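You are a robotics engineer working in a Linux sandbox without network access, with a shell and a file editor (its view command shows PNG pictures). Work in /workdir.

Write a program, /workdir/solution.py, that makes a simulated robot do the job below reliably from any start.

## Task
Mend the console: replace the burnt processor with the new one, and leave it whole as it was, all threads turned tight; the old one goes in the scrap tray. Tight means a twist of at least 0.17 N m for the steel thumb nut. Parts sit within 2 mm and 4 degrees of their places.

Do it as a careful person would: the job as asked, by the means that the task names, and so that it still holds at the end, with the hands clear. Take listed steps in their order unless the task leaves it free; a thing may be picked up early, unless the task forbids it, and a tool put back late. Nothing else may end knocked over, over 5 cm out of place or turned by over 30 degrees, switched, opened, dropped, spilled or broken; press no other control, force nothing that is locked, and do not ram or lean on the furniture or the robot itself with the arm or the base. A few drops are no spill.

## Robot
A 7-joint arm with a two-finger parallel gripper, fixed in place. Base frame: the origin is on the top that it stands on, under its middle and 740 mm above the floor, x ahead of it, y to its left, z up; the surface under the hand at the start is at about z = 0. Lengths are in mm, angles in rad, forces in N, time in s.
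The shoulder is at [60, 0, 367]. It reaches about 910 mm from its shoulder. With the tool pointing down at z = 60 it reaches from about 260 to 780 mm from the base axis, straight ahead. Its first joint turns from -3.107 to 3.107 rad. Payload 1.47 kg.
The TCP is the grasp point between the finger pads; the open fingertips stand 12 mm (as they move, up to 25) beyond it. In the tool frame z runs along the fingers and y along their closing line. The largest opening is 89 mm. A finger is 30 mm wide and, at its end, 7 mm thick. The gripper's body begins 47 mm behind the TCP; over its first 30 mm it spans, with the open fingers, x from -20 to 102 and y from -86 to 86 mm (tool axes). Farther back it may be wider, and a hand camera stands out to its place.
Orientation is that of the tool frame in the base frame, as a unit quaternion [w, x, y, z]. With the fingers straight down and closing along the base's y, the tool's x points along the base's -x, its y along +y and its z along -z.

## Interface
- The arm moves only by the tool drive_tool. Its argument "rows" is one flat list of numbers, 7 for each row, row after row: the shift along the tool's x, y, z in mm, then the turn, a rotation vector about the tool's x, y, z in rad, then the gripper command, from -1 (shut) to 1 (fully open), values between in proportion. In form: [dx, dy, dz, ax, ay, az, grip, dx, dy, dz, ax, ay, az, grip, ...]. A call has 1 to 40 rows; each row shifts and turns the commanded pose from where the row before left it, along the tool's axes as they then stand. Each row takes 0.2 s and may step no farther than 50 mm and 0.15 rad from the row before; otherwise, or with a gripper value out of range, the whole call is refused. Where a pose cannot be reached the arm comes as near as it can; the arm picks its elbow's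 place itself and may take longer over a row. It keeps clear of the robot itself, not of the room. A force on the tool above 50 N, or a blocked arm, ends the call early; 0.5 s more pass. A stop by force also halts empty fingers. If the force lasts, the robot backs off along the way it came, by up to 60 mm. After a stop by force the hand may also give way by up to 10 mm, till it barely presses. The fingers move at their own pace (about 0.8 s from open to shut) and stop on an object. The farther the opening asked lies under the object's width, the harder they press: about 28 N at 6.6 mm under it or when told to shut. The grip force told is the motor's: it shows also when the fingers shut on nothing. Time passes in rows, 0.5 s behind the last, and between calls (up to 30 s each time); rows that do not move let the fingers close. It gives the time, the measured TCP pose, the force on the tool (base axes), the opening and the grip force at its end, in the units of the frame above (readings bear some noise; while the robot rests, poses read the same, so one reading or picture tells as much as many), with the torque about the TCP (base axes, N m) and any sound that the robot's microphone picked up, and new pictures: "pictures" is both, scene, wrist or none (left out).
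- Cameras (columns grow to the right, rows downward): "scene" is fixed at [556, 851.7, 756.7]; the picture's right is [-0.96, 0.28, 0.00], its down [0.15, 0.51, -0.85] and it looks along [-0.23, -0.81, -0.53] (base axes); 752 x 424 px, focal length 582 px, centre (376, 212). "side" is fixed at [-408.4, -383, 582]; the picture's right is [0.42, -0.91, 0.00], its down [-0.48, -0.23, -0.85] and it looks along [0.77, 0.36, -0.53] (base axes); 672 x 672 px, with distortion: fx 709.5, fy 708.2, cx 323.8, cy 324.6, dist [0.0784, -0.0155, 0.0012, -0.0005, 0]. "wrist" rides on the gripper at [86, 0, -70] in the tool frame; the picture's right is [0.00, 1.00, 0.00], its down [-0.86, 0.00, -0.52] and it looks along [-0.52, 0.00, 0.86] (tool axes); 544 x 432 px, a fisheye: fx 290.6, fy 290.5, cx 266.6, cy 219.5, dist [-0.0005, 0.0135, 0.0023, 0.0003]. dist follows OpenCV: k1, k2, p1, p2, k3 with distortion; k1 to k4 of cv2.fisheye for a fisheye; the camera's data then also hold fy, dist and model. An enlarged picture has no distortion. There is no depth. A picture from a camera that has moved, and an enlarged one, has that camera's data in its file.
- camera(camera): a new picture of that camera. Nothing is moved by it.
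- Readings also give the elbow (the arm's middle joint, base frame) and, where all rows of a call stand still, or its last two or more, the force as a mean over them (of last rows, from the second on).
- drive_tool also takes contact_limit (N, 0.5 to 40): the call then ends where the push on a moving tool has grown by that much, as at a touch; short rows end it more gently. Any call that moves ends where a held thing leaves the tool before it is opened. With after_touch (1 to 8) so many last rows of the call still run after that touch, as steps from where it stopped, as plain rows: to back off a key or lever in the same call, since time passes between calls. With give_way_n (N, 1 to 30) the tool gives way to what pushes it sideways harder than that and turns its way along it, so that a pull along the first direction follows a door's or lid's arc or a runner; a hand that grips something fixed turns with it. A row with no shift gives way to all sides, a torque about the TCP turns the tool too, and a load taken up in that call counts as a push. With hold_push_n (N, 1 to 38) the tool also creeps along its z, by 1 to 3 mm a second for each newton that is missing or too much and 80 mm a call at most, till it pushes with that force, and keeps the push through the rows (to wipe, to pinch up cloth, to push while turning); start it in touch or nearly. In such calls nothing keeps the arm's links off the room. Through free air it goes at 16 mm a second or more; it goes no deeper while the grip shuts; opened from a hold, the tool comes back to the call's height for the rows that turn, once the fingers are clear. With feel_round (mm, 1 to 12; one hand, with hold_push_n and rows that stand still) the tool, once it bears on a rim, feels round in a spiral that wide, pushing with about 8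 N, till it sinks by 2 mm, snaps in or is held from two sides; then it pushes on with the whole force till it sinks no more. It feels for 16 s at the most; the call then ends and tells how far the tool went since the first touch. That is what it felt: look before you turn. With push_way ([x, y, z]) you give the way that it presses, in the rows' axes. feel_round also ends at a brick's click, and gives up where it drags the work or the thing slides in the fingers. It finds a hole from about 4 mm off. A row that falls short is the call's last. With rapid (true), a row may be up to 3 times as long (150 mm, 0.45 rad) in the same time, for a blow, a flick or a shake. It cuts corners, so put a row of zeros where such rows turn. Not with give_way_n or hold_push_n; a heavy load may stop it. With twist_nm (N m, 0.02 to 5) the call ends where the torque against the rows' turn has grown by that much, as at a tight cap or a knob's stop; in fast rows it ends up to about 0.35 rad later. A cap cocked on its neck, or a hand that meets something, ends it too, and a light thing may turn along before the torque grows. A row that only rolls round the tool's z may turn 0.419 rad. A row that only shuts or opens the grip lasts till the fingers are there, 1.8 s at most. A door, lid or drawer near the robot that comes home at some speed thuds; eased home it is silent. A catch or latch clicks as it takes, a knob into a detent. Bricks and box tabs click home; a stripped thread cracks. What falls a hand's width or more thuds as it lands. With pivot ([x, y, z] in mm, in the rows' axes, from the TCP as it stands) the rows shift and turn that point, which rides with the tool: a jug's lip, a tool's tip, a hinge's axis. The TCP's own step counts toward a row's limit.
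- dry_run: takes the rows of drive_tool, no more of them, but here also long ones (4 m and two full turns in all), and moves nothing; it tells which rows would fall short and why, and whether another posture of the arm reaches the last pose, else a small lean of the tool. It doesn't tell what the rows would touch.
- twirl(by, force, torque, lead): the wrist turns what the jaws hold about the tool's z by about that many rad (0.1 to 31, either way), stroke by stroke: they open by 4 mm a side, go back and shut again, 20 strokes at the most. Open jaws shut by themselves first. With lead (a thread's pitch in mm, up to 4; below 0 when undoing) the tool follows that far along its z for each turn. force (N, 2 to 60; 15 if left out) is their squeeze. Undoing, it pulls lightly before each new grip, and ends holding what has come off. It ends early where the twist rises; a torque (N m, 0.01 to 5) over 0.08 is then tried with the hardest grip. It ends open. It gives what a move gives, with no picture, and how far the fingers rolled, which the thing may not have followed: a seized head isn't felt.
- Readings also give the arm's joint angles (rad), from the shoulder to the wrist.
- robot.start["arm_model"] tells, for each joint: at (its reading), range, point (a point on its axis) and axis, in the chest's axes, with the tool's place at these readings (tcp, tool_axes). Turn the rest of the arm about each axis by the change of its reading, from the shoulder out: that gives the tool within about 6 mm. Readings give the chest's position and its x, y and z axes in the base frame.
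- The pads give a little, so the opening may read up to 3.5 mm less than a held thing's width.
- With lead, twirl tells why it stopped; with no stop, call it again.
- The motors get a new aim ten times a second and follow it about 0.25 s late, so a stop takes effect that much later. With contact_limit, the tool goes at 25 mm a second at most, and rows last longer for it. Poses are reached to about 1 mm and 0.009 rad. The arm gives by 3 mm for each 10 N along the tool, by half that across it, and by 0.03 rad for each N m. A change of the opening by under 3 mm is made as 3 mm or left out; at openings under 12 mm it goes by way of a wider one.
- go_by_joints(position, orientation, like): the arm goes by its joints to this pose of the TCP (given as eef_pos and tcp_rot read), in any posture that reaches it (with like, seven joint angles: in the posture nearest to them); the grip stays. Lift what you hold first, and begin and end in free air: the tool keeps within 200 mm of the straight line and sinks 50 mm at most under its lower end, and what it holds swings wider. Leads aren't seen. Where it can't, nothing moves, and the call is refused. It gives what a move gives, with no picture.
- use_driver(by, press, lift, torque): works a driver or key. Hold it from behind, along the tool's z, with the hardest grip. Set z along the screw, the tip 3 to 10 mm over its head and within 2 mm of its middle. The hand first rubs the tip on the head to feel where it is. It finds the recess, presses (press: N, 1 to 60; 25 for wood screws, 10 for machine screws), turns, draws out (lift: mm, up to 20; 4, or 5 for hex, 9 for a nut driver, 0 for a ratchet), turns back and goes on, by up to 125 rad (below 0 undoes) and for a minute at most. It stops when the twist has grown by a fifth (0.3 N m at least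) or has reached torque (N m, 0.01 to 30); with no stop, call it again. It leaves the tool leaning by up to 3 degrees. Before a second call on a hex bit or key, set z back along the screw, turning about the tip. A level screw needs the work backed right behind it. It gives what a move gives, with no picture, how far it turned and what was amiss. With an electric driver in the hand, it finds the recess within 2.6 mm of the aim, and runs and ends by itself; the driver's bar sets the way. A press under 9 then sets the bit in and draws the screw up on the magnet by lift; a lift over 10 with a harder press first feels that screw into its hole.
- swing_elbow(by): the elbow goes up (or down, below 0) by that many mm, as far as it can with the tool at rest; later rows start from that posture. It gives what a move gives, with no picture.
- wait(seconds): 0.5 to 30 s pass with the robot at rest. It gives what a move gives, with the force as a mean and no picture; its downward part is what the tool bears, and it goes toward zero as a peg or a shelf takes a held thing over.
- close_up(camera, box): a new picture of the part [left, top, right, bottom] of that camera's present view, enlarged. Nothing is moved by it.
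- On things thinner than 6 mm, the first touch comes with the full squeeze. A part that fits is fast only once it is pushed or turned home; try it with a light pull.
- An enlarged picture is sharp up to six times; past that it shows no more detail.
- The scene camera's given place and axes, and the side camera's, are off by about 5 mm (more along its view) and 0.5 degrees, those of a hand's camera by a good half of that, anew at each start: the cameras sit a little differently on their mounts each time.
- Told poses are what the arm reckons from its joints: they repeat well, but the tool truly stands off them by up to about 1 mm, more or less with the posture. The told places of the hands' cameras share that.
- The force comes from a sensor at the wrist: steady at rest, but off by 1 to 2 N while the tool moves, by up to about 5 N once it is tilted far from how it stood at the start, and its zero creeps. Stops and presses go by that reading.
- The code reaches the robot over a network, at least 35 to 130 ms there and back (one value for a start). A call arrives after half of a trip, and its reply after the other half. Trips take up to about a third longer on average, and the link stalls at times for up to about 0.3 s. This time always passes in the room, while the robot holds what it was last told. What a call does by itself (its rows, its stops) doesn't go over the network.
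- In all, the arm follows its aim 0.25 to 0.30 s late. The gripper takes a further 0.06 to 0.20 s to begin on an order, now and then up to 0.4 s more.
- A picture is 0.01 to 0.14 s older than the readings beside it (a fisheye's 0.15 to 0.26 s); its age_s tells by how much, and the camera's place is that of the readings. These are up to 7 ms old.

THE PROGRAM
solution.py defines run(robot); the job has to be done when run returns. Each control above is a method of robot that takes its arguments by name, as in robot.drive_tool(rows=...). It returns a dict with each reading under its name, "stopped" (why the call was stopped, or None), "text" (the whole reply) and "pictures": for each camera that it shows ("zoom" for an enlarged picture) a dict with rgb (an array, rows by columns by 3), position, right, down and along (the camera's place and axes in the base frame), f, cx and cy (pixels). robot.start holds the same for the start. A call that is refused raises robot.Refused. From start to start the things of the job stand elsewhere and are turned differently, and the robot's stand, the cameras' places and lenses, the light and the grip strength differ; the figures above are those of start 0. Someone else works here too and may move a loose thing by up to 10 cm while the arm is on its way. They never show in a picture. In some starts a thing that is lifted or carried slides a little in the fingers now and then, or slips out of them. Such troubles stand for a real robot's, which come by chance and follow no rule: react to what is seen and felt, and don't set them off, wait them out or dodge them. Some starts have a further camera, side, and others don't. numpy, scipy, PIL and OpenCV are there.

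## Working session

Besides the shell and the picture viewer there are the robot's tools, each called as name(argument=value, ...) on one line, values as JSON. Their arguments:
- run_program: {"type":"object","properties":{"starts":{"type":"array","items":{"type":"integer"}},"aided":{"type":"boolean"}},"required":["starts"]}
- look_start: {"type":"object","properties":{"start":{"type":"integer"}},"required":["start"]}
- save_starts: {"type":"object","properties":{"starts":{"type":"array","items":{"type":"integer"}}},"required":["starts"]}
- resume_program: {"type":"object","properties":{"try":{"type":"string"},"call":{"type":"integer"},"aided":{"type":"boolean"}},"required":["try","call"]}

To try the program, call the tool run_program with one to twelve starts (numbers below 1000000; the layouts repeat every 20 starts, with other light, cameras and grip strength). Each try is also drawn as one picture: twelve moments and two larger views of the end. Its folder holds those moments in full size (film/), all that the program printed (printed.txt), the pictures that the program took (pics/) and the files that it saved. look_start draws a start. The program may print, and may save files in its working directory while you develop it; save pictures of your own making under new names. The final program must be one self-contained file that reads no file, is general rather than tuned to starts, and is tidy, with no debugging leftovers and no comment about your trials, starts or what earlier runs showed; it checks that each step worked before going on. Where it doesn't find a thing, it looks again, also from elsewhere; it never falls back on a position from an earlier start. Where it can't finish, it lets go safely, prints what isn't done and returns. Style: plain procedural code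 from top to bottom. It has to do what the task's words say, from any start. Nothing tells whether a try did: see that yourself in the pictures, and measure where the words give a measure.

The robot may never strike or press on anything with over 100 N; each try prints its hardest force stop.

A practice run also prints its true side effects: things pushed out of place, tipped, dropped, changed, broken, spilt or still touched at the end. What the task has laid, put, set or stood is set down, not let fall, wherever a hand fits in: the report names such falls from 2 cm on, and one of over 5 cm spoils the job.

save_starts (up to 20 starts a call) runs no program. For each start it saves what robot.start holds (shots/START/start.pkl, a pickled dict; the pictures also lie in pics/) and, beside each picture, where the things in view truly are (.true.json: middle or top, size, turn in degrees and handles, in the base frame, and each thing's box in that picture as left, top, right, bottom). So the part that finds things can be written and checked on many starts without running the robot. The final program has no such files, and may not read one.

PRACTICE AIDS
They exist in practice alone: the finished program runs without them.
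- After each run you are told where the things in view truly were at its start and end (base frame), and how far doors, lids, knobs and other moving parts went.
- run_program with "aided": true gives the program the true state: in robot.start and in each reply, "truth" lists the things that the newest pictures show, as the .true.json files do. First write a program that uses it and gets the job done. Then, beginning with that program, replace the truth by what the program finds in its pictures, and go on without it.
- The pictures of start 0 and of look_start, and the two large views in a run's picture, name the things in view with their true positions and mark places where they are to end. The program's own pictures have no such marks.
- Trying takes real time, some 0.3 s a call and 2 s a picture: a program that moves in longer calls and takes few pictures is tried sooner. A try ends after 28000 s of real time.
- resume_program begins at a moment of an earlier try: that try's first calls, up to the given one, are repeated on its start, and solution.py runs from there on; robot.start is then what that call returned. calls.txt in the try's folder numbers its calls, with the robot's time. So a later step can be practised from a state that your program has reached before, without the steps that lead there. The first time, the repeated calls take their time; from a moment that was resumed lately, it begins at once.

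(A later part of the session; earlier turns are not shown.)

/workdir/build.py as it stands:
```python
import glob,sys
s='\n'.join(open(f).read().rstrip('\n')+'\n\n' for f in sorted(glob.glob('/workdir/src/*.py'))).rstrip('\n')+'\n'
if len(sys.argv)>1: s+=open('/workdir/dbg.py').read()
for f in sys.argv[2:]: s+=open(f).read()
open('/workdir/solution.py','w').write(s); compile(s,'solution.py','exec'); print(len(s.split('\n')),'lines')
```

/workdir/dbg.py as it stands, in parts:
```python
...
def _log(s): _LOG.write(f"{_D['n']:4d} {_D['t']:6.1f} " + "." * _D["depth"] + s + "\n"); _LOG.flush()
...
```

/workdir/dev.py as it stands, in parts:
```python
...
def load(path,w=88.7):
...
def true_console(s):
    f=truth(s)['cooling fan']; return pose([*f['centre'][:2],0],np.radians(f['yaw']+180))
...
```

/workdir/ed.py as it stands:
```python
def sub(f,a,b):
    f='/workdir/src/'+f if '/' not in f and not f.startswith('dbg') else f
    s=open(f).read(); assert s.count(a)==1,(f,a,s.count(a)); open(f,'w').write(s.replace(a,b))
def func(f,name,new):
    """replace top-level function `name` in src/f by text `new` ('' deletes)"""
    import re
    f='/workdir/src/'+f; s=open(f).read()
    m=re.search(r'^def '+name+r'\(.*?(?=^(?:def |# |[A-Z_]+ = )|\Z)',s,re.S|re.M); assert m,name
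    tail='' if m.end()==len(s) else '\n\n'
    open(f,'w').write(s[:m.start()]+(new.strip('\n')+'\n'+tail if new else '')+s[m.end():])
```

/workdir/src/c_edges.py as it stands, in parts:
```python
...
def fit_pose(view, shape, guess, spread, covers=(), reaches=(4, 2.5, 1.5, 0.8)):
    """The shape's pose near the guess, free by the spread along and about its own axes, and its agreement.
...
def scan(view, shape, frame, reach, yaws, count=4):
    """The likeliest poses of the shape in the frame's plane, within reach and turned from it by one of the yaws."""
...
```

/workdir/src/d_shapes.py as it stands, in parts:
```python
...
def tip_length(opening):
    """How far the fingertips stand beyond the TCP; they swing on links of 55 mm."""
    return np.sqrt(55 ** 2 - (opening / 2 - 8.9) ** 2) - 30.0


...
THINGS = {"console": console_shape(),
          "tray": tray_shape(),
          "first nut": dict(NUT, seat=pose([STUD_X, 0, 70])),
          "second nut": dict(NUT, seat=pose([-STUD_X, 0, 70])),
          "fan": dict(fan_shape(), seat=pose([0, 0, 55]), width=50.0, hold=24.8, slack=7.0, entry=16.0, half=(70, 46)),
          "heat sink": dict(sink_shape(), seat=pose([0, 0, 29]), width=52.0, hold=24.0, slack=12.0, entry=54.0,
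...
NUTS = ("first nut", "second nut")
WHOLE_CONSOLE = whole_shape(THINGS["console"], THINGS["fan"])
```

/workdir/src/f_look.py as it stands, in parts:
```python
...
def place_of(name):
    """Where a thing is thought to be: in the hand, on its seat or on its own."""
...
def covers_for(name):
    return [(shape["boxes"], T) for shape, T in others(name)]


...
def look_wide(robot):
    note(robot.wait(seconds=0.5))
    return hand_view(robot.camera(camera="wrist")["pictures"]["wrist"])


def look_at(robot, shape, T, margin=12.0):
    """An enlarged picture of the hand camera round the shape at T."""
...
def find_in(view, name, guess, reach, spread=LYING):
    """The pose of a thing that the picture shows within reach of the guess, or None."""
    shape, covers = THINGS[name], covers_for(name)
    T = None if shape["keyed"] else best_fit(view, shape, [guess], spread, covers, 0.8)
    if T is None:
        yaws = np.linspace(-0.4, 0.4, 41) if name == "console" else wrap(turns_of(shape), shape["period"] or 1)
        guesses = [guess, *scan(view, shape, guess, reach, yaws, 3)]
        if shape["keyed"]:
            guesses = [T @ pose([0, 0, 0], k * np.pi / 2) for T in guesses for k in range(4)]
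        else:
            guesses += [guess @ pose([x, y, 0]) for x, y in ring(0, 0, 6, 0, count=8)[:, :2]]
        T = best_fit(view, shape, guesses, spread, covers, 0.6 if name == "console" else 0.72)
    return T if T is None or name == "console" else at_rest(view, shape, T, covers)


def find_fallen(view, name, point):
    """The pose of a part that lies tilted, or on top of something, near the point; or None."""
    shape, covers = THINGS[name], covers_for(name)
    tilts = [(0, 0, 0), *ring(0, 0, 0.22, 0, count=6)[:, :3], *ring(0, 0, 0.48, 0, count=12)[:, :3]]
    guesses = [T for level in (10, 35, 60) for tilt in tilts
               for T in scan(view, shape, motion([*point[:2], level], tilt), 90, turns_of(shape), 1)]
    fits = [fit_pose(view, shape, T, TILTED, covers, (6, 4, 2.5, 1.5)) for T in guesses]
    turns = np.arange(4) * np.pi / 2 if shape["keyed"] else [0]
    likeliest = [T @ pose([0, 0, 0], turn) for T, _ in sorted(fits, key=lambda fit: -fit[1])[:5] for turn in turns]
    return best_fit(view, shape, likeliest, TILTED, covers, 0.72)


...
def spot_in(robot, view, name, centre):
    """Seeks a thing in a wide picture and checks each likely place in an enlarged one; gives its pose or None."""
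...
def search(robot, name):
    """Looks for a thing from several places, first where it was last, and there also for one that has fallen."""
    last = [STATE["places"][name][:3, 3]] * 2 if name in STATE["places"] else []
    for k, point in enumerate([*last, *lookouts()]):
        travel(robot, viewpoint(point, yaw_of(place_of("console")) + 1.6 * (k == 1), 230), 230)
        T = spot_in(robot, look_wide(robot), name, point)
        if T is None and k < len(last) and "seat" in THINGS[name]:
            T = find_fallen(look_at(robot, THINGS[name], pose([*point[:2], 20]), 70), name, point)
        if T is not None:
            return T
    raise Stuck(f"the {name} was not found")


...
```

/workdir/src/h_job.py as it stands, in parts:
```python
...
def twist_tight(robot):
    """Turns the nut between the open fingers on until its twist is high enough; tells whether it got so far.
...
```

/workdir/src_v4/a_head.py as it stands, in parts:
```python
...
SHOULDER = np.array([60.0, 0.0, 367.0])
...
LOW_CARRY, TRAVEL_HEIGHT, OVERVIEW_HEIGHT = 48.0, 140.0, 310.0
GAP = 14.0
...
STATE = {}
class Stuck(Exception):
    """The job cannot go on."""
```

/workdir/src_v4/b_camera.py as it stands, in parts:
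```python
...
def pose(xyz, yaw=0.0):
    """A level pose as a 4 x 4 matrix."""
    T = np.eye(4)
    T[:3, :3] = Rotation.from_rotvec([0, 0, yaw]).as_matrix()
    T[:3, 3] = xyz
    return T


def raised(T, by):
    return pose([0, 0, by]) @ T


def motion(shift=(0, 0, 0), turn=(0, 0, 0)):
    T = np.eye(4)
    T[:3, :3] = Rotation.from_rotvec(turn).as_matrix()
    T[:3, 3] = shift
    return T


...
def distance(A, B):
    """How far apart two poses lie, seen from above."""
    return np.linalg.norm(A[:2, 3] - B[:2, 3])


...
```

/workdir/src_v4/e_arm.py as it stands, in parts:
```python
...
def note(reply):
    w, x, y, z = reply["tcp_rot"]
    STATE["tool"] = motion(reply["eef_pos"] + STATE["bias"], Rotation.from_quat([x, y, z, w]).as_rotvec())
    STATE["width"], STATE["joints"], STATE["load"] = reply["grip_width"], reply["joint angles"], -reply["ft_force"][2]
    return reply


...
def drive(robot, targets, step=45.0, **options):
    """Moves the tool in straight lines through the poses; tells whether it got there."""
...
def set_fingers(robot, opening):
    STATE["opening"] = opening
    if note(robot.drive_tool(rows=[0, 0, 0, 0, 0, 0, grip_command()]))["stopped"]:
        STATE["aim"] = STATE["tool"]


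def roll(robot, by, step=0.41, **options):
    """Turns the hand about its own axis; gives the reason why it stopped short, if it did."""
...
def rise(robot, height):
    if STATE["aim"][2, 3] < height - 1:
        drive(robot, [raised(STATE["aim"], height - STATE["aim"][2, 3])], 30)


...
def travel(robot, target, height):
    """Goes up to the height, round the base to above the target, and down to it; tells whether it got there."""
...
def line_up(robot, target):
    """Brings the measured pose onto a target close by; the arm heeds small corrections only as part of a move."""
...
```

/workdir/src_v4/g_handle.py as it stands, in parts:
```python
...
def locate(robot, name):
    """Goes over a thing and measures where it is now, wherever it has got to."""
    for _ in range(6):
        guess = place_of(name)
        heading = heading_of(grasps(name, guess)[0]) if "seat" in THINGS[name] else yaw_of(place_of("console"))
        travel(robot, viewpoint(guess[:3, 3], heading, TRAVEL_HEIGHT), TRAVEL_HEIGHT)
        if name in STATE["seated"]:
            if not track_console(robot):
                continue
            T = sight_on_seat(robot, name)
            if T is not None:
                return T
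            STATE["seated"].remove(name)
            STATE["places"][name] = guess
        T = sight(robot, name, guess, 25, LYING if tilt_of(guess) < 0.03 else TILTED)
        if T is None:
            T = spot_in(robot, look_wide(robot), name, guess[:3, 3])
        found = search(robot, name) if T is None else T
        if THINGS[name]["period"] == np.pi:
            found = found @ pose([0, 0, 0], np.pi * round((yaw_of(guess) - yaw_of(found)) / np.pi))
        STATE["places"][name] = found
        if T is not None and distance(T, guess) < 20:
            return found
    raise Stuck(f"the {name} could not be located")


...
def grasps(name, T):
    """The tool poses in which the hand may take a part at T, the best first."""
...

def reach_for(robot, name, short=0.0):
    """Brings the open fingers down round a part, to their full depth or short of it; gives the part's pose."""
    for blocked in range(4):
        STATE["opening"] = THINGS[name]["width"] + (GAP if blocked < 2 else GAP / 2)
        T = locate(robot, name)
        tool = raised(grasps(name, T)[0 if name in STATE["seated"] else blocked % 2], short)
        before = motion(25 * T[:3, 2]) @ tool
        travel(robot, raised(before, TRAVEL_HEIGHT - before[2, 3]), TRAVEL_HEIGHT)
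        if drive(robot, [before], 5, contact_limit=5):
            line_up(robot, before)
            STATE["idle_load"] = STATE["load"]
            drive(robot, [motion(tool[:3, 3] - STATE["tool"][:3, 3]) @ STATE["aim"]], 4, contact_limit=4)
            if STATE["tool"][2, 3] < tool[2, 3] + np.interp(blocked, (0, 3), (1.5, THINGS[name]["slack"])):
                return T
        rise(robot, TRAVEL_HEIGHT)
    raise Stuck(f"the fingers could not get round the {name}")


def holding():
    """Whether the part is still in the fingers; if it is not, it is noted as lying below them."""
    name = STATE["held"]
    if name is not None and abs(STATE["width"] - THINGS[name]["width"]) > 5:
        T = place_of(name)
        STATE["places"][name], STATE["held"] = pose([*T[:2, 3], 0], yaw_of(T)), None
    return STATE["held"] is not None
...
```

```bash
cd /workdir && diff -r src_v4 src; cat /tmp/c1.txt /tmp/c2.txt | wc -l
```

```text
diff -r src_v4/c_edges.py src/c_edges.py
161c161
<     hues = []
---
>     hues, leeway = [], np.ones((2 * int(0.08 * shape["radius"] / step) + 1,) * 2, np.uint8)
164c164
<         hues.append((has_colour(rgb, colour) & seen).astype(np.float32))
---
>         hues.append(cv2.dilate((has_colour(rgb, colour) & seen).astype(np.float32), leeway))
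174,175c174,175
<             weights = np.full((len(spots), 1), 1 / len(spots))
<             score *= 0.2 + 0.8 * shifted_sum([hue], spots[:, :2] @ turn / step, weights, margin)
---
>             share = shifted_sum([hue], spots[:, :2] @ turn / step, np.full((len(spots), 1), 1 / len(spots)), margin)
>             score *= 0.2 + 0.8 * share
diff -r src_v4/d_shapes.py src/d_shapes.py
41c41
<     board = [(x, y, 16.4) for x in (-90, -70, -45, 45, 70, 90) for y in (-38, 46)]
---
>     board = [(x, y, 16.4) for x in (-95, -70, -45, 45, 70, 95) for y in (-44, -28, 48)]
99c99,100
<     return make_shape(edges, [*console["boxes"], [-26, 26, -26, 26, 16, 69]], colours, 2 * np.pi)
---
>     covers = [[-26, 26, -26, 26, 16, 69], *[[x - 10, x + 10, -10, 10, 74, STUD_TOP] for x in (STUD_X, -STUD_X)]]
>     return make_shape(edges, [*console["boxes"], *covers], colours, 2 * np.pi)
diff -r src_v4/f_look.py src/f_look.py
121a122,127
> def console_in(view, guess, reach, yaws):
>     """The whole console's pose or None. Until the hand camera is calibrated, it may seem too near or too far."""
>     guesses = [T for up in range(-18, 19, 6) for T in scan(view, WHOLE_CONSOLE, raised(guess, up), reach, yaws, 3)]
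>     return best_fit(view, WHOLE_CONSOLE, guesses, (5, 5, 5, 0.015, 0.015, 0.05), ())
> 
> 
132,133c138
<             guesses = scan(view, WHOLE_CONSOLE, pose([*guess[:2, 3], 0]), 180, np.arange(0, 2 * np.pi, 0.05))
<             T = best_fit(view, WHOLE_CONSOLE, guesses, (5, 5, 3, 0.005, 0.005, 0.05), ())
---
>             T = console_in(view, pose([*guess[:2, 3], 0]), 180, np.arange(0, 2 * np.pi, 0.05))
158c163
<     seen = [find_in(view, "console", console, 20, (5, 5, 5, 0.01, 0.01, 0.03)) for view in views]
---
>     seen = [console_in(view, console, 40, np.linspace(-0.1, 0.1, 11)) for view in views]
175c180
<         x = robust_fit(gaps, x, (3, 3, 4, 0.006, 0.006, 0.006, 6, 6, 0.03), tolerance)
---
>         x = robust_fit(gaps, x, (3, 3, 5, 0.008, 0.008, 0.008, 10, 10, 0.03), tolerance)
28
```

```bash
cd /workdir && cat > tfix.py <<'E'
exec(open('dev.py').read())
seen={}
for d in sorted(glob.glob('/workdir/runs/0*_start*')):
    s=int(d.split('start')[-1]); 
    if glob.glob(d+'/pics/000_scene.png') and not glob.glob(d+'/resum*'): seen[s]=d
t0=time.time()
for s,d in list(seen.items())[int(sys.argv[1])::2]:
    if time.time()-t0>540: print('timeout',s); break
    C=true_console(s)
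    v=load(d+'/pics/000_scene.png')
    fits=[fit_pose(v, WHOLE_CONSOLE, T, (8, 8, 5, 0.01, 0.01, 0.08), reaches=(8, 5, 3, 2)) for T in scan(v, WHOLE_CONSOLE, pose([*SHOULDER[:2], 0]), 720, np.arange(0, 2 * np.pi, 0.1), 3)]
    fits.sort(key=lambda f:-f[1])
    ok=distance(fits[0][0],C)<60
    print(s,'ok' if ok else 'BAD',[(round(distance(T,C)),round(q,2)) for T,q in fits],flush=True)
E
(python3 tfix.py 0 > /tmp/c1.txt 2>&1 &) ; python3 tfix.py 1 > /tmp/c2.txt 2>&1; sleep 8; cat /tmp/c1.txt /tmp/c2.txt | grep -c ok; cat /tmp/c1.txt /tmp/c2.txt | grep -v ok; cat /tmp/c1.txt /tmp/c2.txt | grep ok | sed 's/np.float64//g' | awk '{print $4}' | tr -d '(),' | sort -n | head -8 | xargs
```

```text
105
0.46 0.46 0.46 0.47 0.52 0.52 0.53 0.53
```

```bash
cd /workdir && cat > e4.py <<'E'
import sys; sys.path.insert(0,'/workdir')
from ed import *
func('g_handle.py','reach_for','''def reach_for(robot, name, short=0.0):
    """Brings the open fingers down round a part, to their full depth or short of it; gives the part's pose.

    The fingertips move out as they shut, so after a touch they are drawn back by that much.
    """
    shape = THINGS[name]
    for blocked in range(4):
        STATE["opening"] = shape["width"] + (GAP if blocked < 2 else GAP / 2)
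        T = locate(robot, name)
        tool = raised(grasps(name, T)[0 if name in STATE["seated"] else blocked % 2], short)
        before = motion(25 * T[:3, 2]) @ tool
        travel(robot, raised(before, TRAVEL_HEIGHT - before[2, 3]), TRAVEL_HEIGHT)
        if drive(robot, [before], 5, contact_limit=5):
            line_up(robot, before)
            STATE["idle_load"] = STATE["load"]
            free = drive(robot, [motion(tool[:3, 3] - STATE["tool"][:3, 3]) @ STATE["aim"]], 4, contact_limit=4)
            if STATE["tool"][2, 3] < tool[2, 3] + np.interp(blocked, (0, 3), (1.5, shape["slack"])):
                if not free:
                    growth = tip_length(shape["width"]) - tip_length(STATE["opening"])
                    drive(robot, [STATE["aim"] @ motion([0, 0, -growth - 0.5])])
                return T
        rise(robot, TRAVEL_HEIGHT)
    raise Stuck(f"the fingers could not get round the {name}")
''')
sub('g_handle.py','''    for _ in range(6):
        guess = place_of(name)
''','''    for attempt in range(6):
        guess = place_of(name)
''')
sub('g_handle.py','''        if T is None:
            T = spot_in(robot, look_wide(robot), name, guess[:3, 3])
''','''        if T is None and attempt > 0:
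            T = find_fallen(robot, name, guess[:3, 3])
        if T is None:
            T = spot_in(robot, look_wide(robot), name, guess[:3, 3])
''')
sub('f_look.py','''def find_fallen(view, name, point):
    """The pose of a part that lies tilted, or on top of something, near the point; or None."""
    shape, covers = THINGS[name], covers_for(name)
''','''def find_fallen(robot, name, point):
    """Looks near the point for a part that lies tilted or on top of something; gives its pose or None."""
    shape, covers = THINGS[name], covers_for(name)
    if "seat" not in shape:
        return None
    view = look_at(robot, shape, pose([*point[:2], 20]), 70)
''')
sub('f_look.py','''        if T is None and k < len(last) and "seat" in THINGS[name]:
            T = find_fallen(look_at(robot, THINGS[name], pose([*point[:2], 20]), 70), name, point)
''','''        if T is None and k < len(last):
            T = find_fallen(robot, name, point)
''')
E
python3 e4.py && python3 build.py debug
```

```text
1501 lines
```

run_program(starts=[121,140,141,142,143,144,145,146,147,148,149,150], aided=true)

```text
start 121: the program ran to its end; ended at 1266 s after 855 calls; force stops 0; side effects: none; picture: runs/023_start121/film.png
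truly, at the start (base frame, mm): new processor middle [730.0, -208.0, 15.0], turned -180.0 degrees; heat sink middle [530.0, -324.0, 47.0], turned 180.0 degrees; cooling fan middle [530.0, -324.0, 62.0], turned -180.0 degrees; steel thumb nut middle [586.0, -324.0, 76.0], turned -180.0 degrees; steel thumb nut middle [474.0, -324.0, 76.0], turned -180.0 degrees; scrap tray top [315.0, -254.0, 4.0], turned 32.0 degrees; scrap tray middle [315.0, -254.0, 11.0], turned -148.0 degrees; memory card middle [169.0, -368.0, 37.0], turned -180.0 degrees; video card middle [89.0, -238.0, 37.0], turned -180.0 degrees; open console middle [530.0, -338.0, 42.0], turned -180.0 degrees; sound card middle [124.0, -368.0, 37.0], turned -180.0 degrees; processor card middle [79.0, -368.0, 37.0], turned -180.0 degrees
truly, at the end (base frame, mm): new processor middle [530.0, -324.0, 24.0], turned -180.0 degrees; heat sink middle [530.0, -324.0, 47.0], turned -180.0 degrees; cooling fan middle [530.0, -324.0, 62.0], turned -180.0 degrees; steel thumb nut middle [586.0, -323.0, 76.0], turned 23.0 degrees; steel thumb nut middle [474.0, -324.0, 76.0], turned -26.0 degrees; burnt processor middle [315.0, -256.0, 9.0], turned 122.0 degrees; scrap tray top [315.0, -255.0, 4.0], turned 32.0 degrees; scrap tray middle [315.0, -255.0, 11.0], turned -148.0 degrees; memory card middle [169.0, -368.0, 37.0], turned -180.0 degrees; sound card middle [124.0, -368.0, 37.0], turned -180.0 degrees; video card middle [89.0, -238.0, 37.0], turned -180.0 degrees; open console middle [530.0, -337.0, 42.0], turned -180.0 degrees; processor card middle [79.0, -368.0, 37.0], turned -180.0 degrees
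The console is mended, and the burnt processor is in the scrap tray.
t 1265.7 calls 855

start 140: the program ran to its end; ended at 1272 s after 881 calls; force stops 0; side effects: none; picture: runs/023_start140/film.png
truly, at the start (base frame, mm): new processor middle [380.0, 86.0, 15.0], turned -135.0 degrees; heat sink middle [321.0, -137.0, 47.0], turned -135.0 degrees; cooling fan middle [321.0, -137.0, 62.0], turned -135.0 degrees; steel thumb nut middle [361.0, -98.0, 76.0], turned -135.0 degrees; steel thumb nut middle [281.0, -177.0, 76.0], turned -135.0 degrees; scrap tray top [137.0, -309.0, 4.0], turned 47.0 degrees; open console middle [331.0, -147.0, 42.0], turned -135.0 degrees; red plug middle [614.0, 94.0, 6.0], turned 45.0 degrees; leaflet middle [489.0, -317.0, 133.0], turned -133.0 degrees; red patch lead middle [549.0, 183.0, 3.0]; red plug middle [639.0, 118.0, 6.0], turned 45.0 degrees
truly, at the end (base frame, mm): new processor middle [319.0, -136.0, 24.0], turned -135.0 degrees; heat sink middle [319.0, -136.0, 47.0], turned -135.0 degrees; cooling fan middle [319.0, -136.0, 62.0], turned -135.0 degrees; steel thumb nut middle [358.0, -96.0, 76.0], turned 43.0 degrees; steel thumb nut middle [279.0, -175.0, 76.0], turned 24.0 degrees; burnt processor middle [137.0, -308.0, 9.0], turned 138.0 degrees; scrap tray top [137.0, -308.0, 4.0], turned 47.0 degrees; scrap tray middle [137.0, -308.0, 11.0], turned -133.0 degrees; memory card middle [97.0, -424.0, 37.0], turned -135.0 degrees; sound card middle [65.0, -456.0, 37.0], turned -135.0 degrees; video card middle [-52.0, -388.0, 37.0], turned -135.0 degrees; processor card middle [33.0, -487.0, 37.0], turned -135.0 degrees; open console middle [329.0, -146.0, 42.0], turned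 -135.0 degrees; leaflet middle [489.0, -317.0, 133.0], turned -133.0 degrees; guide comb middle [-175.0, -532.0, 18.0], turned -135.0 degrees
The console is mended, and the burnt processor is in the scrap tray.
t 1271.9 calls 881

start 141: the program ran to its end; ended at 1251 s after 870 calls; force stops 0; side effects: none; picture: runs/023_start141/film.png
truly, at the start (base frame, mm): new processor middle [730.0, -208.0, 15.0], turned -180.0 degrees; heat sink middle [530.0, -324.0, 47.0], turned 180.0 degrees; cooling fan middle [530.0, -324.0, 62.0], turned -180.0 degrees; steel thumb nut middle [586.0, -324.0, 76.0], turned -180.0 degrees; steel thumb nut middle [474.0, -324.0, 76.0], turned -180.0 degrees; scrap tray top [315.0, -254.0, 4.0], turned 32.0 degrees; memory card middle [169.0, -368.0, 37.0], turned -180.0 degrees; sound card middle [124.0, -368.0, 37.0], turned -180.0 degrees; processor card middle [79.0, -368.0, 37.0], turned -180.0 degrees; leaflet middle [-110.0, -577.0, 133.0], turned 180.0 degrees; video card middle [89.0, -238.0, 37.0], turned -180.0 degrees; scrap tray middle [315.0, -254.0, 11.0], turned -148.0 degrees; guide comb middle [-100.0, -253.0, 18.0], turned -180.0 degrees
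truly, at the end (base frame, mm): new processor middle [530.0, -324.0, 24.0], turned -180.0 degrees; heat sink middle [530.0, -324.0, 47.0], turned -180.0 degrees; cooling fan middle [530.0, -324.0, 62.0], turned -180.0 degrees; steel thumb nut middle [586.0, -323.0, 76.0], turned 42.0 degrees; steel thumb nut middle [474.0, -324.0, 76.0], turned -32.0 degrees; burnt processor middle [316.0, -254.0, 9.0], turned 122.0 degrees; scrap tray top [315.0, -255.0, 4.0], turned 32.0 degrees; scrap tray middle [315.0, -255.0, 11.0], turned -148.0 degrees; memory card middle [169.0, -368.0, 37.0], turned -180.0 degrees; sound card middle [124.0, -368.0, 37.0], turned -180.0 degrees; video card middle [89.0, -238.0, 37.0], turned -180.0 degrees; open console middle [530.0, -338.0, 42.0], turned -180.0 degrees; processor card middle [79.0, -368.0, 37.0], turned -180.0 degrees
The console is mended, and the burnt processor is in the scrap tray.
t 1250.8 calls 870

start 142: the program ran to its end; ended at 1259 s after 889 calls; force stops 0; side effects: none; picture: runs/023_start142/film.png
truly, at the start (base frame, mm): new processor middle [208.0, 630.0, 15.0], turned -90.0 degrees; heat sink middle [324.0, 430.0, 47.0], turned -90.0 degrees; cooling fan middle [324.0, 430.0, 62.0], turned -90.0 degrees; steel thumb nut middle [324.0, 486.0, 76.0], turned -90.0 degrees; steel thumb nut middle [324.0, 374.0, 76.0], turned -90.0 degrees; scrap tray top [452.0, 194.0, 4.0], turned 92.0 degrees; open console middle [338.0, 430.0, 42.0], turned -90.0 degrees; scrap tray middle [452.0, 194.0, 11.0], turned -88.0 degrees; memory card middle [368.0, 69.0, 37.0], turned -90.0 degrees; leaflet middle [553.0, 476.0, 133.0], turned -95.0 degrees
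truly, at the end (base frame, mm): new processor middle [324.0, 430.0, 24.0], turned -90.0 degrees; heat sink middle [324.0, 430.0, 47.0], turned -90.0 degrees; cooling fan middle [324.0, 430.0, 62.0], turned -90.0 degrees; steel thumb nut middle [323.0, 485.0, 76.0], turned 128.0 degrees; steel thumb nut middle [323.0, 373.0, 76.0], turned 85.0 degrees; burnt processor middle [452.0, 196.0, 9.0], turned -88.0 degrees; scrap tray top [452.0, 194.0, 4.0], turned 92.0 degrees; scrap tray middle [452.0, 194.0, 11.0], turned -88.0 degrees; memory card middle [368.0, 69.0, 37.0], turned -90.0 degrees; sound card middle [368.0, 24.0, 37.0], turned -90.0 degrees; processor card middle [368.0, -21.0, 37.0], turned -90.0 degrees; leaflet middle [553.0, 476.0, 133.0], turned -95.0 degrees; open console middle [337.0, 429.0, 42.0], turned -90.0 degrees; video card middle [238.0, -11.0, 37.0], turned -90.0 degrees
The console is mended, and the burnt processor is in the scrap tray.
t 1259.0 calls 889

start 143: the program ran to its end; ended at 1304 s after 879 calls; force stops 0; side effects: none; picture: runs/023_start143/film.png
truly, at the start (base frame, mm): new processor middle [416.0, 122.0, 15.0], turned -135.0 degrees; heat sink middle [356.0, -102.0, 47.0], turned -135.0 degrees; cooling fan middle [356.0, -102.0, 62.0], turned -135.0 degrees; steel thumb nut middle [396.0, -62.0, 76.0], turned -135.0 degrees; steel thumb nut middle [317.0, -141.0, 76.0], turned -135.0 degrees; burnt processor middle [356.0, -102.0, 24.0], turned -135.0 degrees; scrap tray top [226.0, -249.0, 4.0], turned 17.0 degrees; leaflet middle [522.0, -288.0, 133.0], turned -134.0 degrees; open console middle [366.0, -112.0, 42.0], turned -135.0 degrees; scrap tray middle [226.0, -249.0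, 11.0], turned -163.0 degrees
truly, at the end (base frame, mm): new processor middle [356.0, -102.0, 24.0], turned -135.0 degrees; heat sink middle [356.0, -102.0, 47.0], turned -135.0 degrees; cooling fan middle [356.0, -101.0, 62.0], turned -135.0 degrees; steel thumb nut middle [395.0, -62.0, 76.0], turned 74.0 degrees; steel thumb nut middle [316.0, -142.0, 76.0], turned 28.0 degrees; burnt processor middle [224.0, -252.0, 9.0], turned 108.0 degrees; scrap tray top [225.0, -249.0, 4.0], turned 17.0 degrees; scrap tray middle [225.0, -249.0, 11.0], turned -163.0 degrees; memory card middle [132.0, -388.0, 37.0], turned -135.0 degrees; sound card middle [100.0, -420.0, 37.0], turned -135.0 degrees; open console middle [366.0, -112.0, 42.0], turned -135.0 degrees; processor card middle [68.0, -452.0, 37.0], turned -135.0 degrees; leaflet middle [522.0, -288.0, 133.0], turned -134.0 degrees; video card middle [-17.0, -353.0, 37.0], turned -135.0 degrees
The console is mended, and the burnt processor is in the scrap tray.
t 1304.4 calls 879

start 144: the program ran to its end; ended at 1261 s after 907 calls; force stops 0; side effects: none; picture: runs/023_start144/film.png
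truly, at the start (base frame, mm): new processor middle [663.0, 369.0, 15.0], turned -135.0 degrees; heat sink middle [604.0, 146.0, 47.0], turned -135.0 degrees; cooling fan middle [604.0, 146.0, 62.0], turned -135.0 degrees; steel thumb nut middle [644.0, 185.0, 76.0], turned -135.0 degrees; steel thumb nut middle [564.0, 106.0, 76.0], turned -135.0 degrees; scrap tray top [460.0, 38.0, 4.0], turned 42.0 degrees; open console middle [614.0, 136.0, 42.0], turned -135.0 degrees; scrap tray middle [460.0, 38.0, 11.0], turned -138.0 degrees
truly, at the end (base frame, mm): new processor middle [604.0, 145.0, 24.0], turned -135.0 degrees; heat sink middle [604.0, 145.0, 47.0], turned -135.0 degrees; cooling fan middle [604.0, 145.0, 62.0], turned -135.0 degrees; steel thumb nut middle [643.0, 185.0, 76.0], turned 83.0 degrees; steel thumb nut middle [564.0, 106.0, 76.0], turned 15.0 degrees; burnt processor middle [459.0, 38.0, 9.0], turned -137.0 degrees; scrap tray top [460.0, 38.0, 4.0], turned 42.0 degrees; scrap tray middle [460.0, 38.0, 11.0], turned -138.0 degrees; memory card middle [380.0, -141.0, 37.0], turned -135.0 degrees; open console middle [613.0, 136.0, 42.0], turned -135.0 degrees; sound card middle [348.0, -173.0, 37.0], turned -135.0 degrees; leaflet middle [704.0, -106.0, 133.0], turned -134.0 degrees; video card middle [231.0, -106.0, 37.0], turned -135.0 degrees; processor card middle [316.0, -205.0, 37.0], turned -135.0 degrees
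The console is mended, and the burnt processor is in the scrap tray.
t 1260.9 calls 907

start 145: the program ran to its end; ended at 1292 s after 920 calls; force stops 0; side effects: none; picture: runs/023_start145/film.png
truly, at the start (base frame, mm): new processor middle [380.0, 86.0, 15.0], turned -135.0 degrees; heat sink middle [321.0, -137.0, 47.0], turned -135.0 degrees; cooling fan middle [321.0, -137.0, 62.0], turned -135.0 degrees; steel thumb nut middle [361.0, -98.0, 76.0], turned -135.0 degrees; steel thumb nut middle [281.0, -177.0, 76.0], turned -135.0 degrees; burnt processor middle [321.0, -137.0, 24.0], turned -135.0 degrees; scrap tray top [137.0, -253.0, 4.0], turned 41.0 degrees; red plug middle [614.0, 94.0, 6.0], turned 45.0 degrees; open console middle [331.0, -147.0, 42.0], turned -135.0 degrees; leaflet middle [508.0, -277.0, 133.0], turned -129.0 degrees; red patch lead middle [549.0, 183.0, 3.0]; red plug middle [639.0, 118.0, 6.0], turned 45.0 degrees; blue plug middle [664.0, 143.0, 6.0], turned 45.0 degrees; blue patch lead middle [598.0, 233.0, 3.0]; blue plug middle [688.0, 167.0, 6.0], turned 45.0 degrees
truly, at the end (base frame, mm): new processor middle [320.0, -137.0, 24.0], turned -135.0 degrees; heat sink middle [320.0, -136.0, 47.0], turned -135.0 degrees; cooling fan middle [321.0, -136.0, 62.0], turned -135.0 degrees; steel thumb nut middle [360.0, -97.0, 76.0], turned 18.0 degrees; steel thumb nut middle [280.0, -176.0, 76.0], turned 55.0 degrees; burnt processor middle [137.0, -255.0, 9.0], turned 131.0 degrees; scrap tray top [137.0, -253.0, 4.0], turned 41.0 degrees; scrap tray middle [137.0, -253.0, 11.0], turned -139.0 degrees; memory card middle [97.0, -424.0, 37.0], turned -135.0 degrees; sound card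 middle [65.0, -456.0, 37.0], turned -135.0 degrees; video card middle [-52.0, -388.0, 37.0], turned -135.0 degrees; open console middle [330.0, -146.0, 42.0], turned -135.0 degrees; processor card middle [33.0, -487.0, 37.0], turned -135.0 degrees; leaflet middle [508.0, -277.0, 133.0], turned -129.0 degrees
The console is mended, and the burnt processor is in the scrap tray.
t 1292.2 calls 920

start 146: the program ran to its end; ended at 1338 s after 897 calls; force stops 0; side effects: none; picture: runs/023_start146/film.png
truly, at the start (base frame, mm): new processor middle [734.0, 440.0, 15.0], turned -135.0 degrees; heat sink middle [675.0, 216.0, 47.0], turned -135.0 degrees; cooling fan middle [675.0, 216.0, 62.0], turned -135.0 degrees; steel thumb nut middle [714.0, 256.0, 76.0], turned -135.0 degrees; steel thumb nut middle [635.0, 177.0, 76.0], turned -135.0 degrees; scrap tray top [453.0, 108.0, 4.0], turned 49.0 degrees; scrap tray middle [453.0, 108.0, 11.0], turned -131.0 degrees; video card middle [302.0, -35.0, 37.0], turned -135.0 degrees; memory card middle [450.0, -70.0, 37.0], turned -135.0 degrees
truly, at the end (base frame, mm): new processor middle [674.0, 216.0, 24.0], turned -135.0 degrees; heat sink middle [674.0, 216.0, 47.0], turned -135.0 degrees; cooling fan middle [675.0, 216.0, 62.0], turned -135.0 degrees; steel thumb nut middle [713.0, 256.0, 76.0], turned 94.0 degrees; steel thumb nut middle [634.0, 176.0, 76.0], turned 14.0 degrees; burnt processor middle [453.0, 109.0, 9.0], turned -130.0 degrees; scrap tray top [453.0, 108.0, 4.0], turned 49.0 degrees; scrap tray middle [453.0, 108.0, 11.0], turned -131.0 degrees; memory card middle [450.0, -70.0, 37.0], turned -135.0 degrees; video card middle [302.0, -35.0, 37.0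], turned -135.0 degrees; sound card middle [418.0, -102.0, 37.0], turned -135.0 degrees; processor card middle [387.0, -134.0, 37.0], turned -135.0 degrees; open console middle [684.0, 206.0, 42.0], turned -135.0 degrees; leaflet middle [773.0, 9.0, 133.0], turned -133.0 degrees
The console is mended, and the burnt processor is in the scrap tray.
t 1338.3 calls 897

start 147: the program ran to its end; ended at 1287 s after 885 calls; force stops 0; side effects: none; picture: runs/023_start147/film.png
truly, at the start (base frame, mm): new processor middle [208.0, 630.0, 15.0], turned -90.0 degrees; heat sink middle [324.0, 430.0, 47.0], turned -90.0 degrees; cooling fan middle [324.0, 430.0, 62.0], turned -90.0 degrees; steel thumb nut middle [324.0, 486.0, 76.0], turned -90.0 degrees; steel thumb nut middle [324.0, 374.0, 76.0], turned -90.0 degrees; scrap tray top [297.0, 210.0, 4.0], turned 66.0 degrees; scrap tray middle [297.0, 210.0, 11.0], turned -114.0 degrees; open console middle [338.0, 430.0, 42.0], turned -90.0 degrees; leaflet middle [535.0, 340.0, 133.0], turned -90.0 degrees; memory card middle [368.0, 69.0, 37.0], turned -90.0 degrees; sound card middle [368.0, 24.0, 37.0], turned -90.0 degrees; video card middle [238.0, -11.0, 37.0], turned -90.0 degrees; processor card middle [368.0, -21.0, 37.0], turned -90.0 degrees
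truly, at the end (base frame, mm): new processor middle [324.0, 430.0, 24.0], turned -90.0 degrees; heat sink middle [325.0, 430.0, 47.0], turned -90.0 degrees; cooling fan middle [324.0, 430.0, 62.0], turned -90.0 degrees; steel thumb nut middle [324.0, 486.0, 76.0], turned 95.0 degrees; steel thumb nut middle [324.0, 374.0, 76.0], turned 70.0 degrees; burnt processor middle [297.0, 210.0, 9.0], turned -114.0 degrees; scrap tray top [297.0, 210.0, 4.0], turned 66.0 degrees; scrap tray middle [297.0, 210.0, 11.0], turned -114.0 degrees; memory card middle [368.0, 69.0, 37.0], turned -90.0 degrees; sound card middle [368.0, 24.0, 37.0], turned -90.0 degrees; leaflet middle [535.0, 340.0, 133.0], turned -90.0 degrees; video card middle [238.0, -11.0, 37.0], turned -90.0 degrees; processor card middle [368.0, -21.0, 37.0], turned -90.0 degrees; open console middle [338.0, 430.0, 42.0], turned -90.0 degrees
The console is mended, and the burnt processor is in the scrap tray.
t 1286.6 calls 885

start 148: the program ran to its end; ended at 1306 s after 887 calls; force stops 0; side effects: none; picture: runs/023_start148/film.png
truly, at the start (base frame, mm): new processor middle [310.0, 86.0, 15.0], turned -135.0 degrees; heat sink middle [250.0, -137.0, 47.0], turned -135.0 degrees; cooling fan middle [250.0, -137.0, 62.0], turned -135.0 degrees; steel thumb nut middle [290.0, -98.0, 76.0], turned -135.0 degrees; steel thumb nut middle [211.0, -177.0, 76.0], turned -135.0 degrees; scrap tray top [99.0, -274.0, 4.0], turned 17.0 degrees; leaflet middle [445.0, -283.0, 133.0], turned -136.0 degrees; open console middle [260.0, -147.0, 42.0], turned -135.0 degrees; scrap tray middle [99.0, -274.0, 11.0], turned -163.0 degrees
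truly, at the end (base frame, mm): new processor middle [250.0, -136.0, 24.0], turned -135.0 degrees; heat sink middle [250.0, -136.0, 47.0], turned -135.0 degrees; cooling fan middle [250.0, -136.0, 62.0], turned -135.0 degrees; steel thumb nut middle [289.0, -96.0, 76.0], turned 17.0 degrees; steel thumb nut middle [210.0, -176.0, 76.0], turned 57.0 degrees; burnt processor middle [99.0, -274.0, 9.0], turned 107.0 degrees; scrap tray top [99.0, -275.0, 4.0], turned 17.0 degrees; scrap tray middle [99.0, -275.0, 11.0], turned -163.0 degrees; memory card middle [26.0, -424.0, 37.0], turned -135.0 degrees; sound card middle [-6.0, -456.0, 37.0], turned -135.0 degrees; open console middle [259.0, -146.0, 42.0], turned -135.0 degrees; video card middle [-123.0, -388.0, 37.0], turned -135.0 degrees; processor card middle [-38.0, -487.0, 37.0], turned -135.0 degrees; leaflet middle [445.0, -283.0, 133.0], turned -136.0 degrees
The console is mended, and the burnt processor is in the scrap tray.
t 1306.0 calls 887

start 149: the program ran to its end; ended at 1302 s after 917 calls; force stops 0; side effects: none; picture: runs/023_start149/film.png
truly, at the start (base frame, mm): new processor middle [734.0, 440.0, 15.0], turned -135.0 degrees; heat sink middle [675.0, 216.0, 47.0], turned -135.0 degrees; cooling fan middle [675.0, 216.0, 62.0], turned -135.0 degrees; steel thumb nut middle [714.0, 256.0, 76.0], turned -135.0 degrees; steel thumb nut middle [635.0, 177.0, 76.0], turned -135.0 degrees; scrap tray top [465.0, 107.0, 4.0], turned 58.0 degrees; processor card middle [387.0, -134.0, 37.0], turned -135.0 degrees; sound card middle [418.0, -102.0, 37.0], turned -135.0 degrees; memory card middle [450.0, -70.0, 37.0], turned -135.0 degrees; video card middle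 [302.0, -35.0, 37.0], turned -135.0 degrees; leaflet middle [401.0, -415.0, 133.0], turned -135.0 degrees; guide comb middle [179.0, -179.0, 18.0], turned -135.0 degrees; scrap tray middle [465.0, 107.0, 11.0], turned -122.0 degrees; guide comb middle [147.0, -147.0, 18.0], turned -135.0 degrees
truly, at the end (base frame, mm): new processor middle [675.0, 216.0, 24.0], turned -135.0 degrees; heat sink middle [674.0, 216.0, 47.0], turned -135.0 degrees; cooling fan middle [675.0, 216.0, 62.0], turned -135.0 degrees; steel thumb nut middle [714.0, 256.0, 76.0], turned 100.0 degrees; steel thumb nut middle [635.0, 177.0, 76.0], turned 11.0 degrees; burnt processor middle [464.0, 107.0, 9.0], turned -123.0 degrees; scrap tray top [465.0, 107.0, 4.0], turned 58.0 degrees; scrap tray middle [465.0, 107.0, 11.0], turned -122.0 degrees; memory card middle [450.0, -70.0, 37.0], turned -135.0 degrees; sound card middle [418.0, -102.0, 37.0], turned -135.0 degrees; video card middle [302.0, -35.0, 37.0], turned -135.0 degrees; processor card middle [387.0, -134.0, 37.0], turned -135.0 degrees; open console middle [684.0, 206.0, 42.0], turned -135.0 degrees; leaflet middle [865.0, 67.0, 133.0], turned -134.0 degrees
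The console is mended, and the burnt processor is in the scrap tray.
t 1301.5 calls 917

start 150: the program ran to its end; ended at 1315 s after 948 calls; force stops 0; side effects: none; picture: runs/023_start150/film.png
truly, at the start (base frame, mm): new processor middle [730.0, -208.0, 15.0], turned -180.0 degrees; heat sink middle [530.0, -324.0, 47.0], turned 180.0 degrees; cooling fan middle [530.0, -324.0, 62.0], turned -180.0 degrees; steel thumb nut middle [586.0, -324.0, 76.0], turned -180.0 degrees; steel thumb nut middle [474.0, -324.0, 76.0], turned -180.0 degrees; scrap tray top [313.0, -285.0, 4.0], turned 13.0 degrees
truly, at the end (base frame, mm): new processor middle [530.0, -323.0, 24.0], turned -180.0 degrees; heat sink middle [529.0, -323.0, 47.0], turned 180.0 degrees; cooling fan middle [530.0, -324.0, 62.0], turned 180.0 degrees; steel thumb nut middle [585.0, -323.0, 76.0], turned 26.0 degrees; steel thumb nut middle [473.0, -323.0, 76.0], turned -30.0 degrees; burnt processor middle [314.0, -286.0, 9.0], turned -167.0 degrees; scrap tray top [314.0, -286.0, 4.0], turned 13.0 degrees; scrap tray middle [314.0, -286.0, 11.0], turned -167.0 degrees; memory card middle [169.0, -368.0, 37.0], turned -180.0 degrees; sound card middle [124.0, -368.0, 37.0], turned -180.0 degrees; video card middle [89.0, -238.0, 37.0], turned -180.0 degrees; processor card middle [79.0, -368.0, 37.0], turned -180.0 degrees; open console middle [529.0, -337.0, 42.0], turned 180.0 degrees; leaflet middle [543.0, -546.0, 133.0], turned 178.0 degrees
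The console is mended, and the burnt processor is in the scrap tray.
t 1315.0 calls 948
```

```bash
cd /workdir && rm -rf src_v5 && cp -r src src_v5 && cat slides.py | head -30; for d in runs/0{11,14,16,19,20,23}_*; do grep -B0 "held thing left" $d/log.txt | while read l; do n=$(echo "$l" | awk '{print $1}'); echo "$(basename $d) $n $(awk -v n=$n '$1<=n' $d/log.txt | grep '> pick' | tail -1 | cut -c1-50) | $(awk -v n=$n '$1<=n' $d/log.txt | grep ' > ' | tail -1 | cut -c13-50) | $(echo "$l" | grep -o '\[[-0-9., ]*\] w' | head -1)"; done; done; cat x_t.py | head -40
```

```text
import sys,re,glob,numpy as np
for f in sorted(glob.glob(f'/workdir/runs/{sys.argv[1]}*/log.txt')):
    L=open(f).read().split('\n'); out=[]; first=None; name=''
    for l in L:
        m=re.search(r'> (pick|unscrew) (.*)',l)
        if m: name=m[2]
        if '< measure_held' in l:
            v=[np.array(x.split(),float) for x in re.findall(r'\[([^\]]*)\]',l.split(' = ')[1])[:2]]
            q=max(eval(l.split(' q')[-1]) or [0])
            if '[2 2' in l: first=v
            if q<0.75: out.append(f'{l.split()[0]}:{name} q{q}')
            if first is not None and (np.abs(v[0]-first[0]).max()>1.6 or np.abs(v[1]-first[1]).max()>35): out.append(f'{l.split()[0]}:{name} d{np.round(v[0]-first[0],1)} r{v[1]-first[1]}'); first=v
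        if 'left the tool' in l or 'thud' in l: out.append(f'{l.split()[0]}:{name} LEFT '+re.search(r'\[[^\]]*\]',l.split('}')[1])[0])
    print(f.split('/')[-2],'; '.join(out))
011_start23 191  170  612.4 .> pick fan | > take_off fan | [328.6, -126.7, 107.7] w
011_start23 --  |  | 
011_start23 278  248  728.4 .> pick burnt processor | > scrap burnt processor | [214.0, -264.9, 80.1] w
011_start31 219  201  643.6 .> pick heat sink | > take_off heat sink | [343.4, -102.7, 113.9] w
011_start31 --  |  | 
011_start31 274  245  709.4 .> pick burnt processor | > scrap burnt processor | [250.7, -276.0, 139.6] w
011_start39 159  143  571.2 .> pick fan | > take_off fan | [319.1, -65.9, 117.3] w
016_start41 317  295  430.8 .> pick heat sink | > take_off heat sink | [529.4, -323.7, 88.4] w
019_start69 505  490  701.0 .> pick fan | > put_on fan | [532.9, 278.2, 140.4] w
019_start71 425  410  591.9 .> pick heat sink | > put_on heat sink | [267.7, 147.0, 139.2] w
020_start66 383  368  561.8 .> pick new processor | > put_on new processor | [733.4, 442.7, 64.1] w
020_start75 472  455  651.8 .> pick fan | > put_on fan | [449.7, 296.2, 83.2] w
020_start81 316  296  443.9 .> pick heat sink | > take_off heat sink | [307.5, -394.6, 139.2] w
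020_start86 256  235  341.9 .> pick second nut | > take_off second nut | [568.7, 289.9, 73.7] w
023_start144 481  464  688.5 .> pick fan | > put_on fan | [452.0, 298.6, 94.4] w
023_start150 315  293  466.1 .> pick heat sink | > take_off heat sink | [366.8, -156.2, 141.1] w
def _rows(robot, by, count, **o):
    r = note(robot.drive_tool(rows=[0, 0, 0, 0, 0, by / count, grip_command()] * count, **o))
    STATE["aim"] = STATE["tool"] if r["stopped"] else STATE["aim"] @ motion(turn=[0, 0, by])
    _log(f"ROLL {by} {o} j7 {STATE['joints'][6]:.2f} h {np.degrees(heading_of(STATE['tool'])):.1f} T{r['ft_torque']} F{r['ft_force']} w{r['grip_width']} g{r['grasp_force']} stop {bool(r['stopped'])}")
    return r
def survey(robot):
    name = "second nut"
    reach_for(robot, name, 2)
    roll(robot, 1.4 - STATE["joints"][6]); set_fingers(robot, 0); _rows(robot, 0.0, 2)
    for k in range(5): _rows(robot, -0.06, 1)
    _rows(robot, -2.4, 6); set_fingers(robot, 33.5)
    turn_nut(robot, 0.3)
    for k in range(4):
        roll(robot, -1.4 - STATE["joints"][6]); set_fingers(robot, 0); _rows(robot, 0.0, 2)
        r = _rows(robot, 2.8, 40, twist_nm=0.25); _rows(robot, 0.0, 2)
        set_fingers(robot, 33.5)
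        if r["stopped"]: break
    locate(robot, name); reach_for(robot, name, 2)
    roll(robot, -1.4 - STATE["joints"][6]); set_fingers(robot, 0); _rows(robot, 0.0, 2)
    for k in range(14): _rows(robot, 0.1, 2)
    set_fingers(robot, 33.5); locate(robot, name)
    raise Stuck("short")
```

```bash
cd /workdir && cat > x_break.py <<'E'
_wd = withdraw
def withdraw(robot):
    _wd(robot)
    if set(NUTS) <= STATE["seated"]:
        for name in NUTS:
            reach_for(robot, name, 2)
            roll(robot, 0.5 - STATE["joints"][6]); set_fingers(robot, 0)
            t0 = note(robot.wait(seconds=0.6))["ft_torque"][2]; out = []
            for k in range(9):
                roll(robot, -0.02)
                out.append(round(note(robot.wait(seconds=0.5))["ft_torque"][2] - t0, 2))
            _log(f"BREAK {name} {out}")
            set_fingers(robot, 33.5); twist_tight(robot)
        rise(robot, 250)
E
python3 build.py debug x_break.py
```

```text
1515 lines
```

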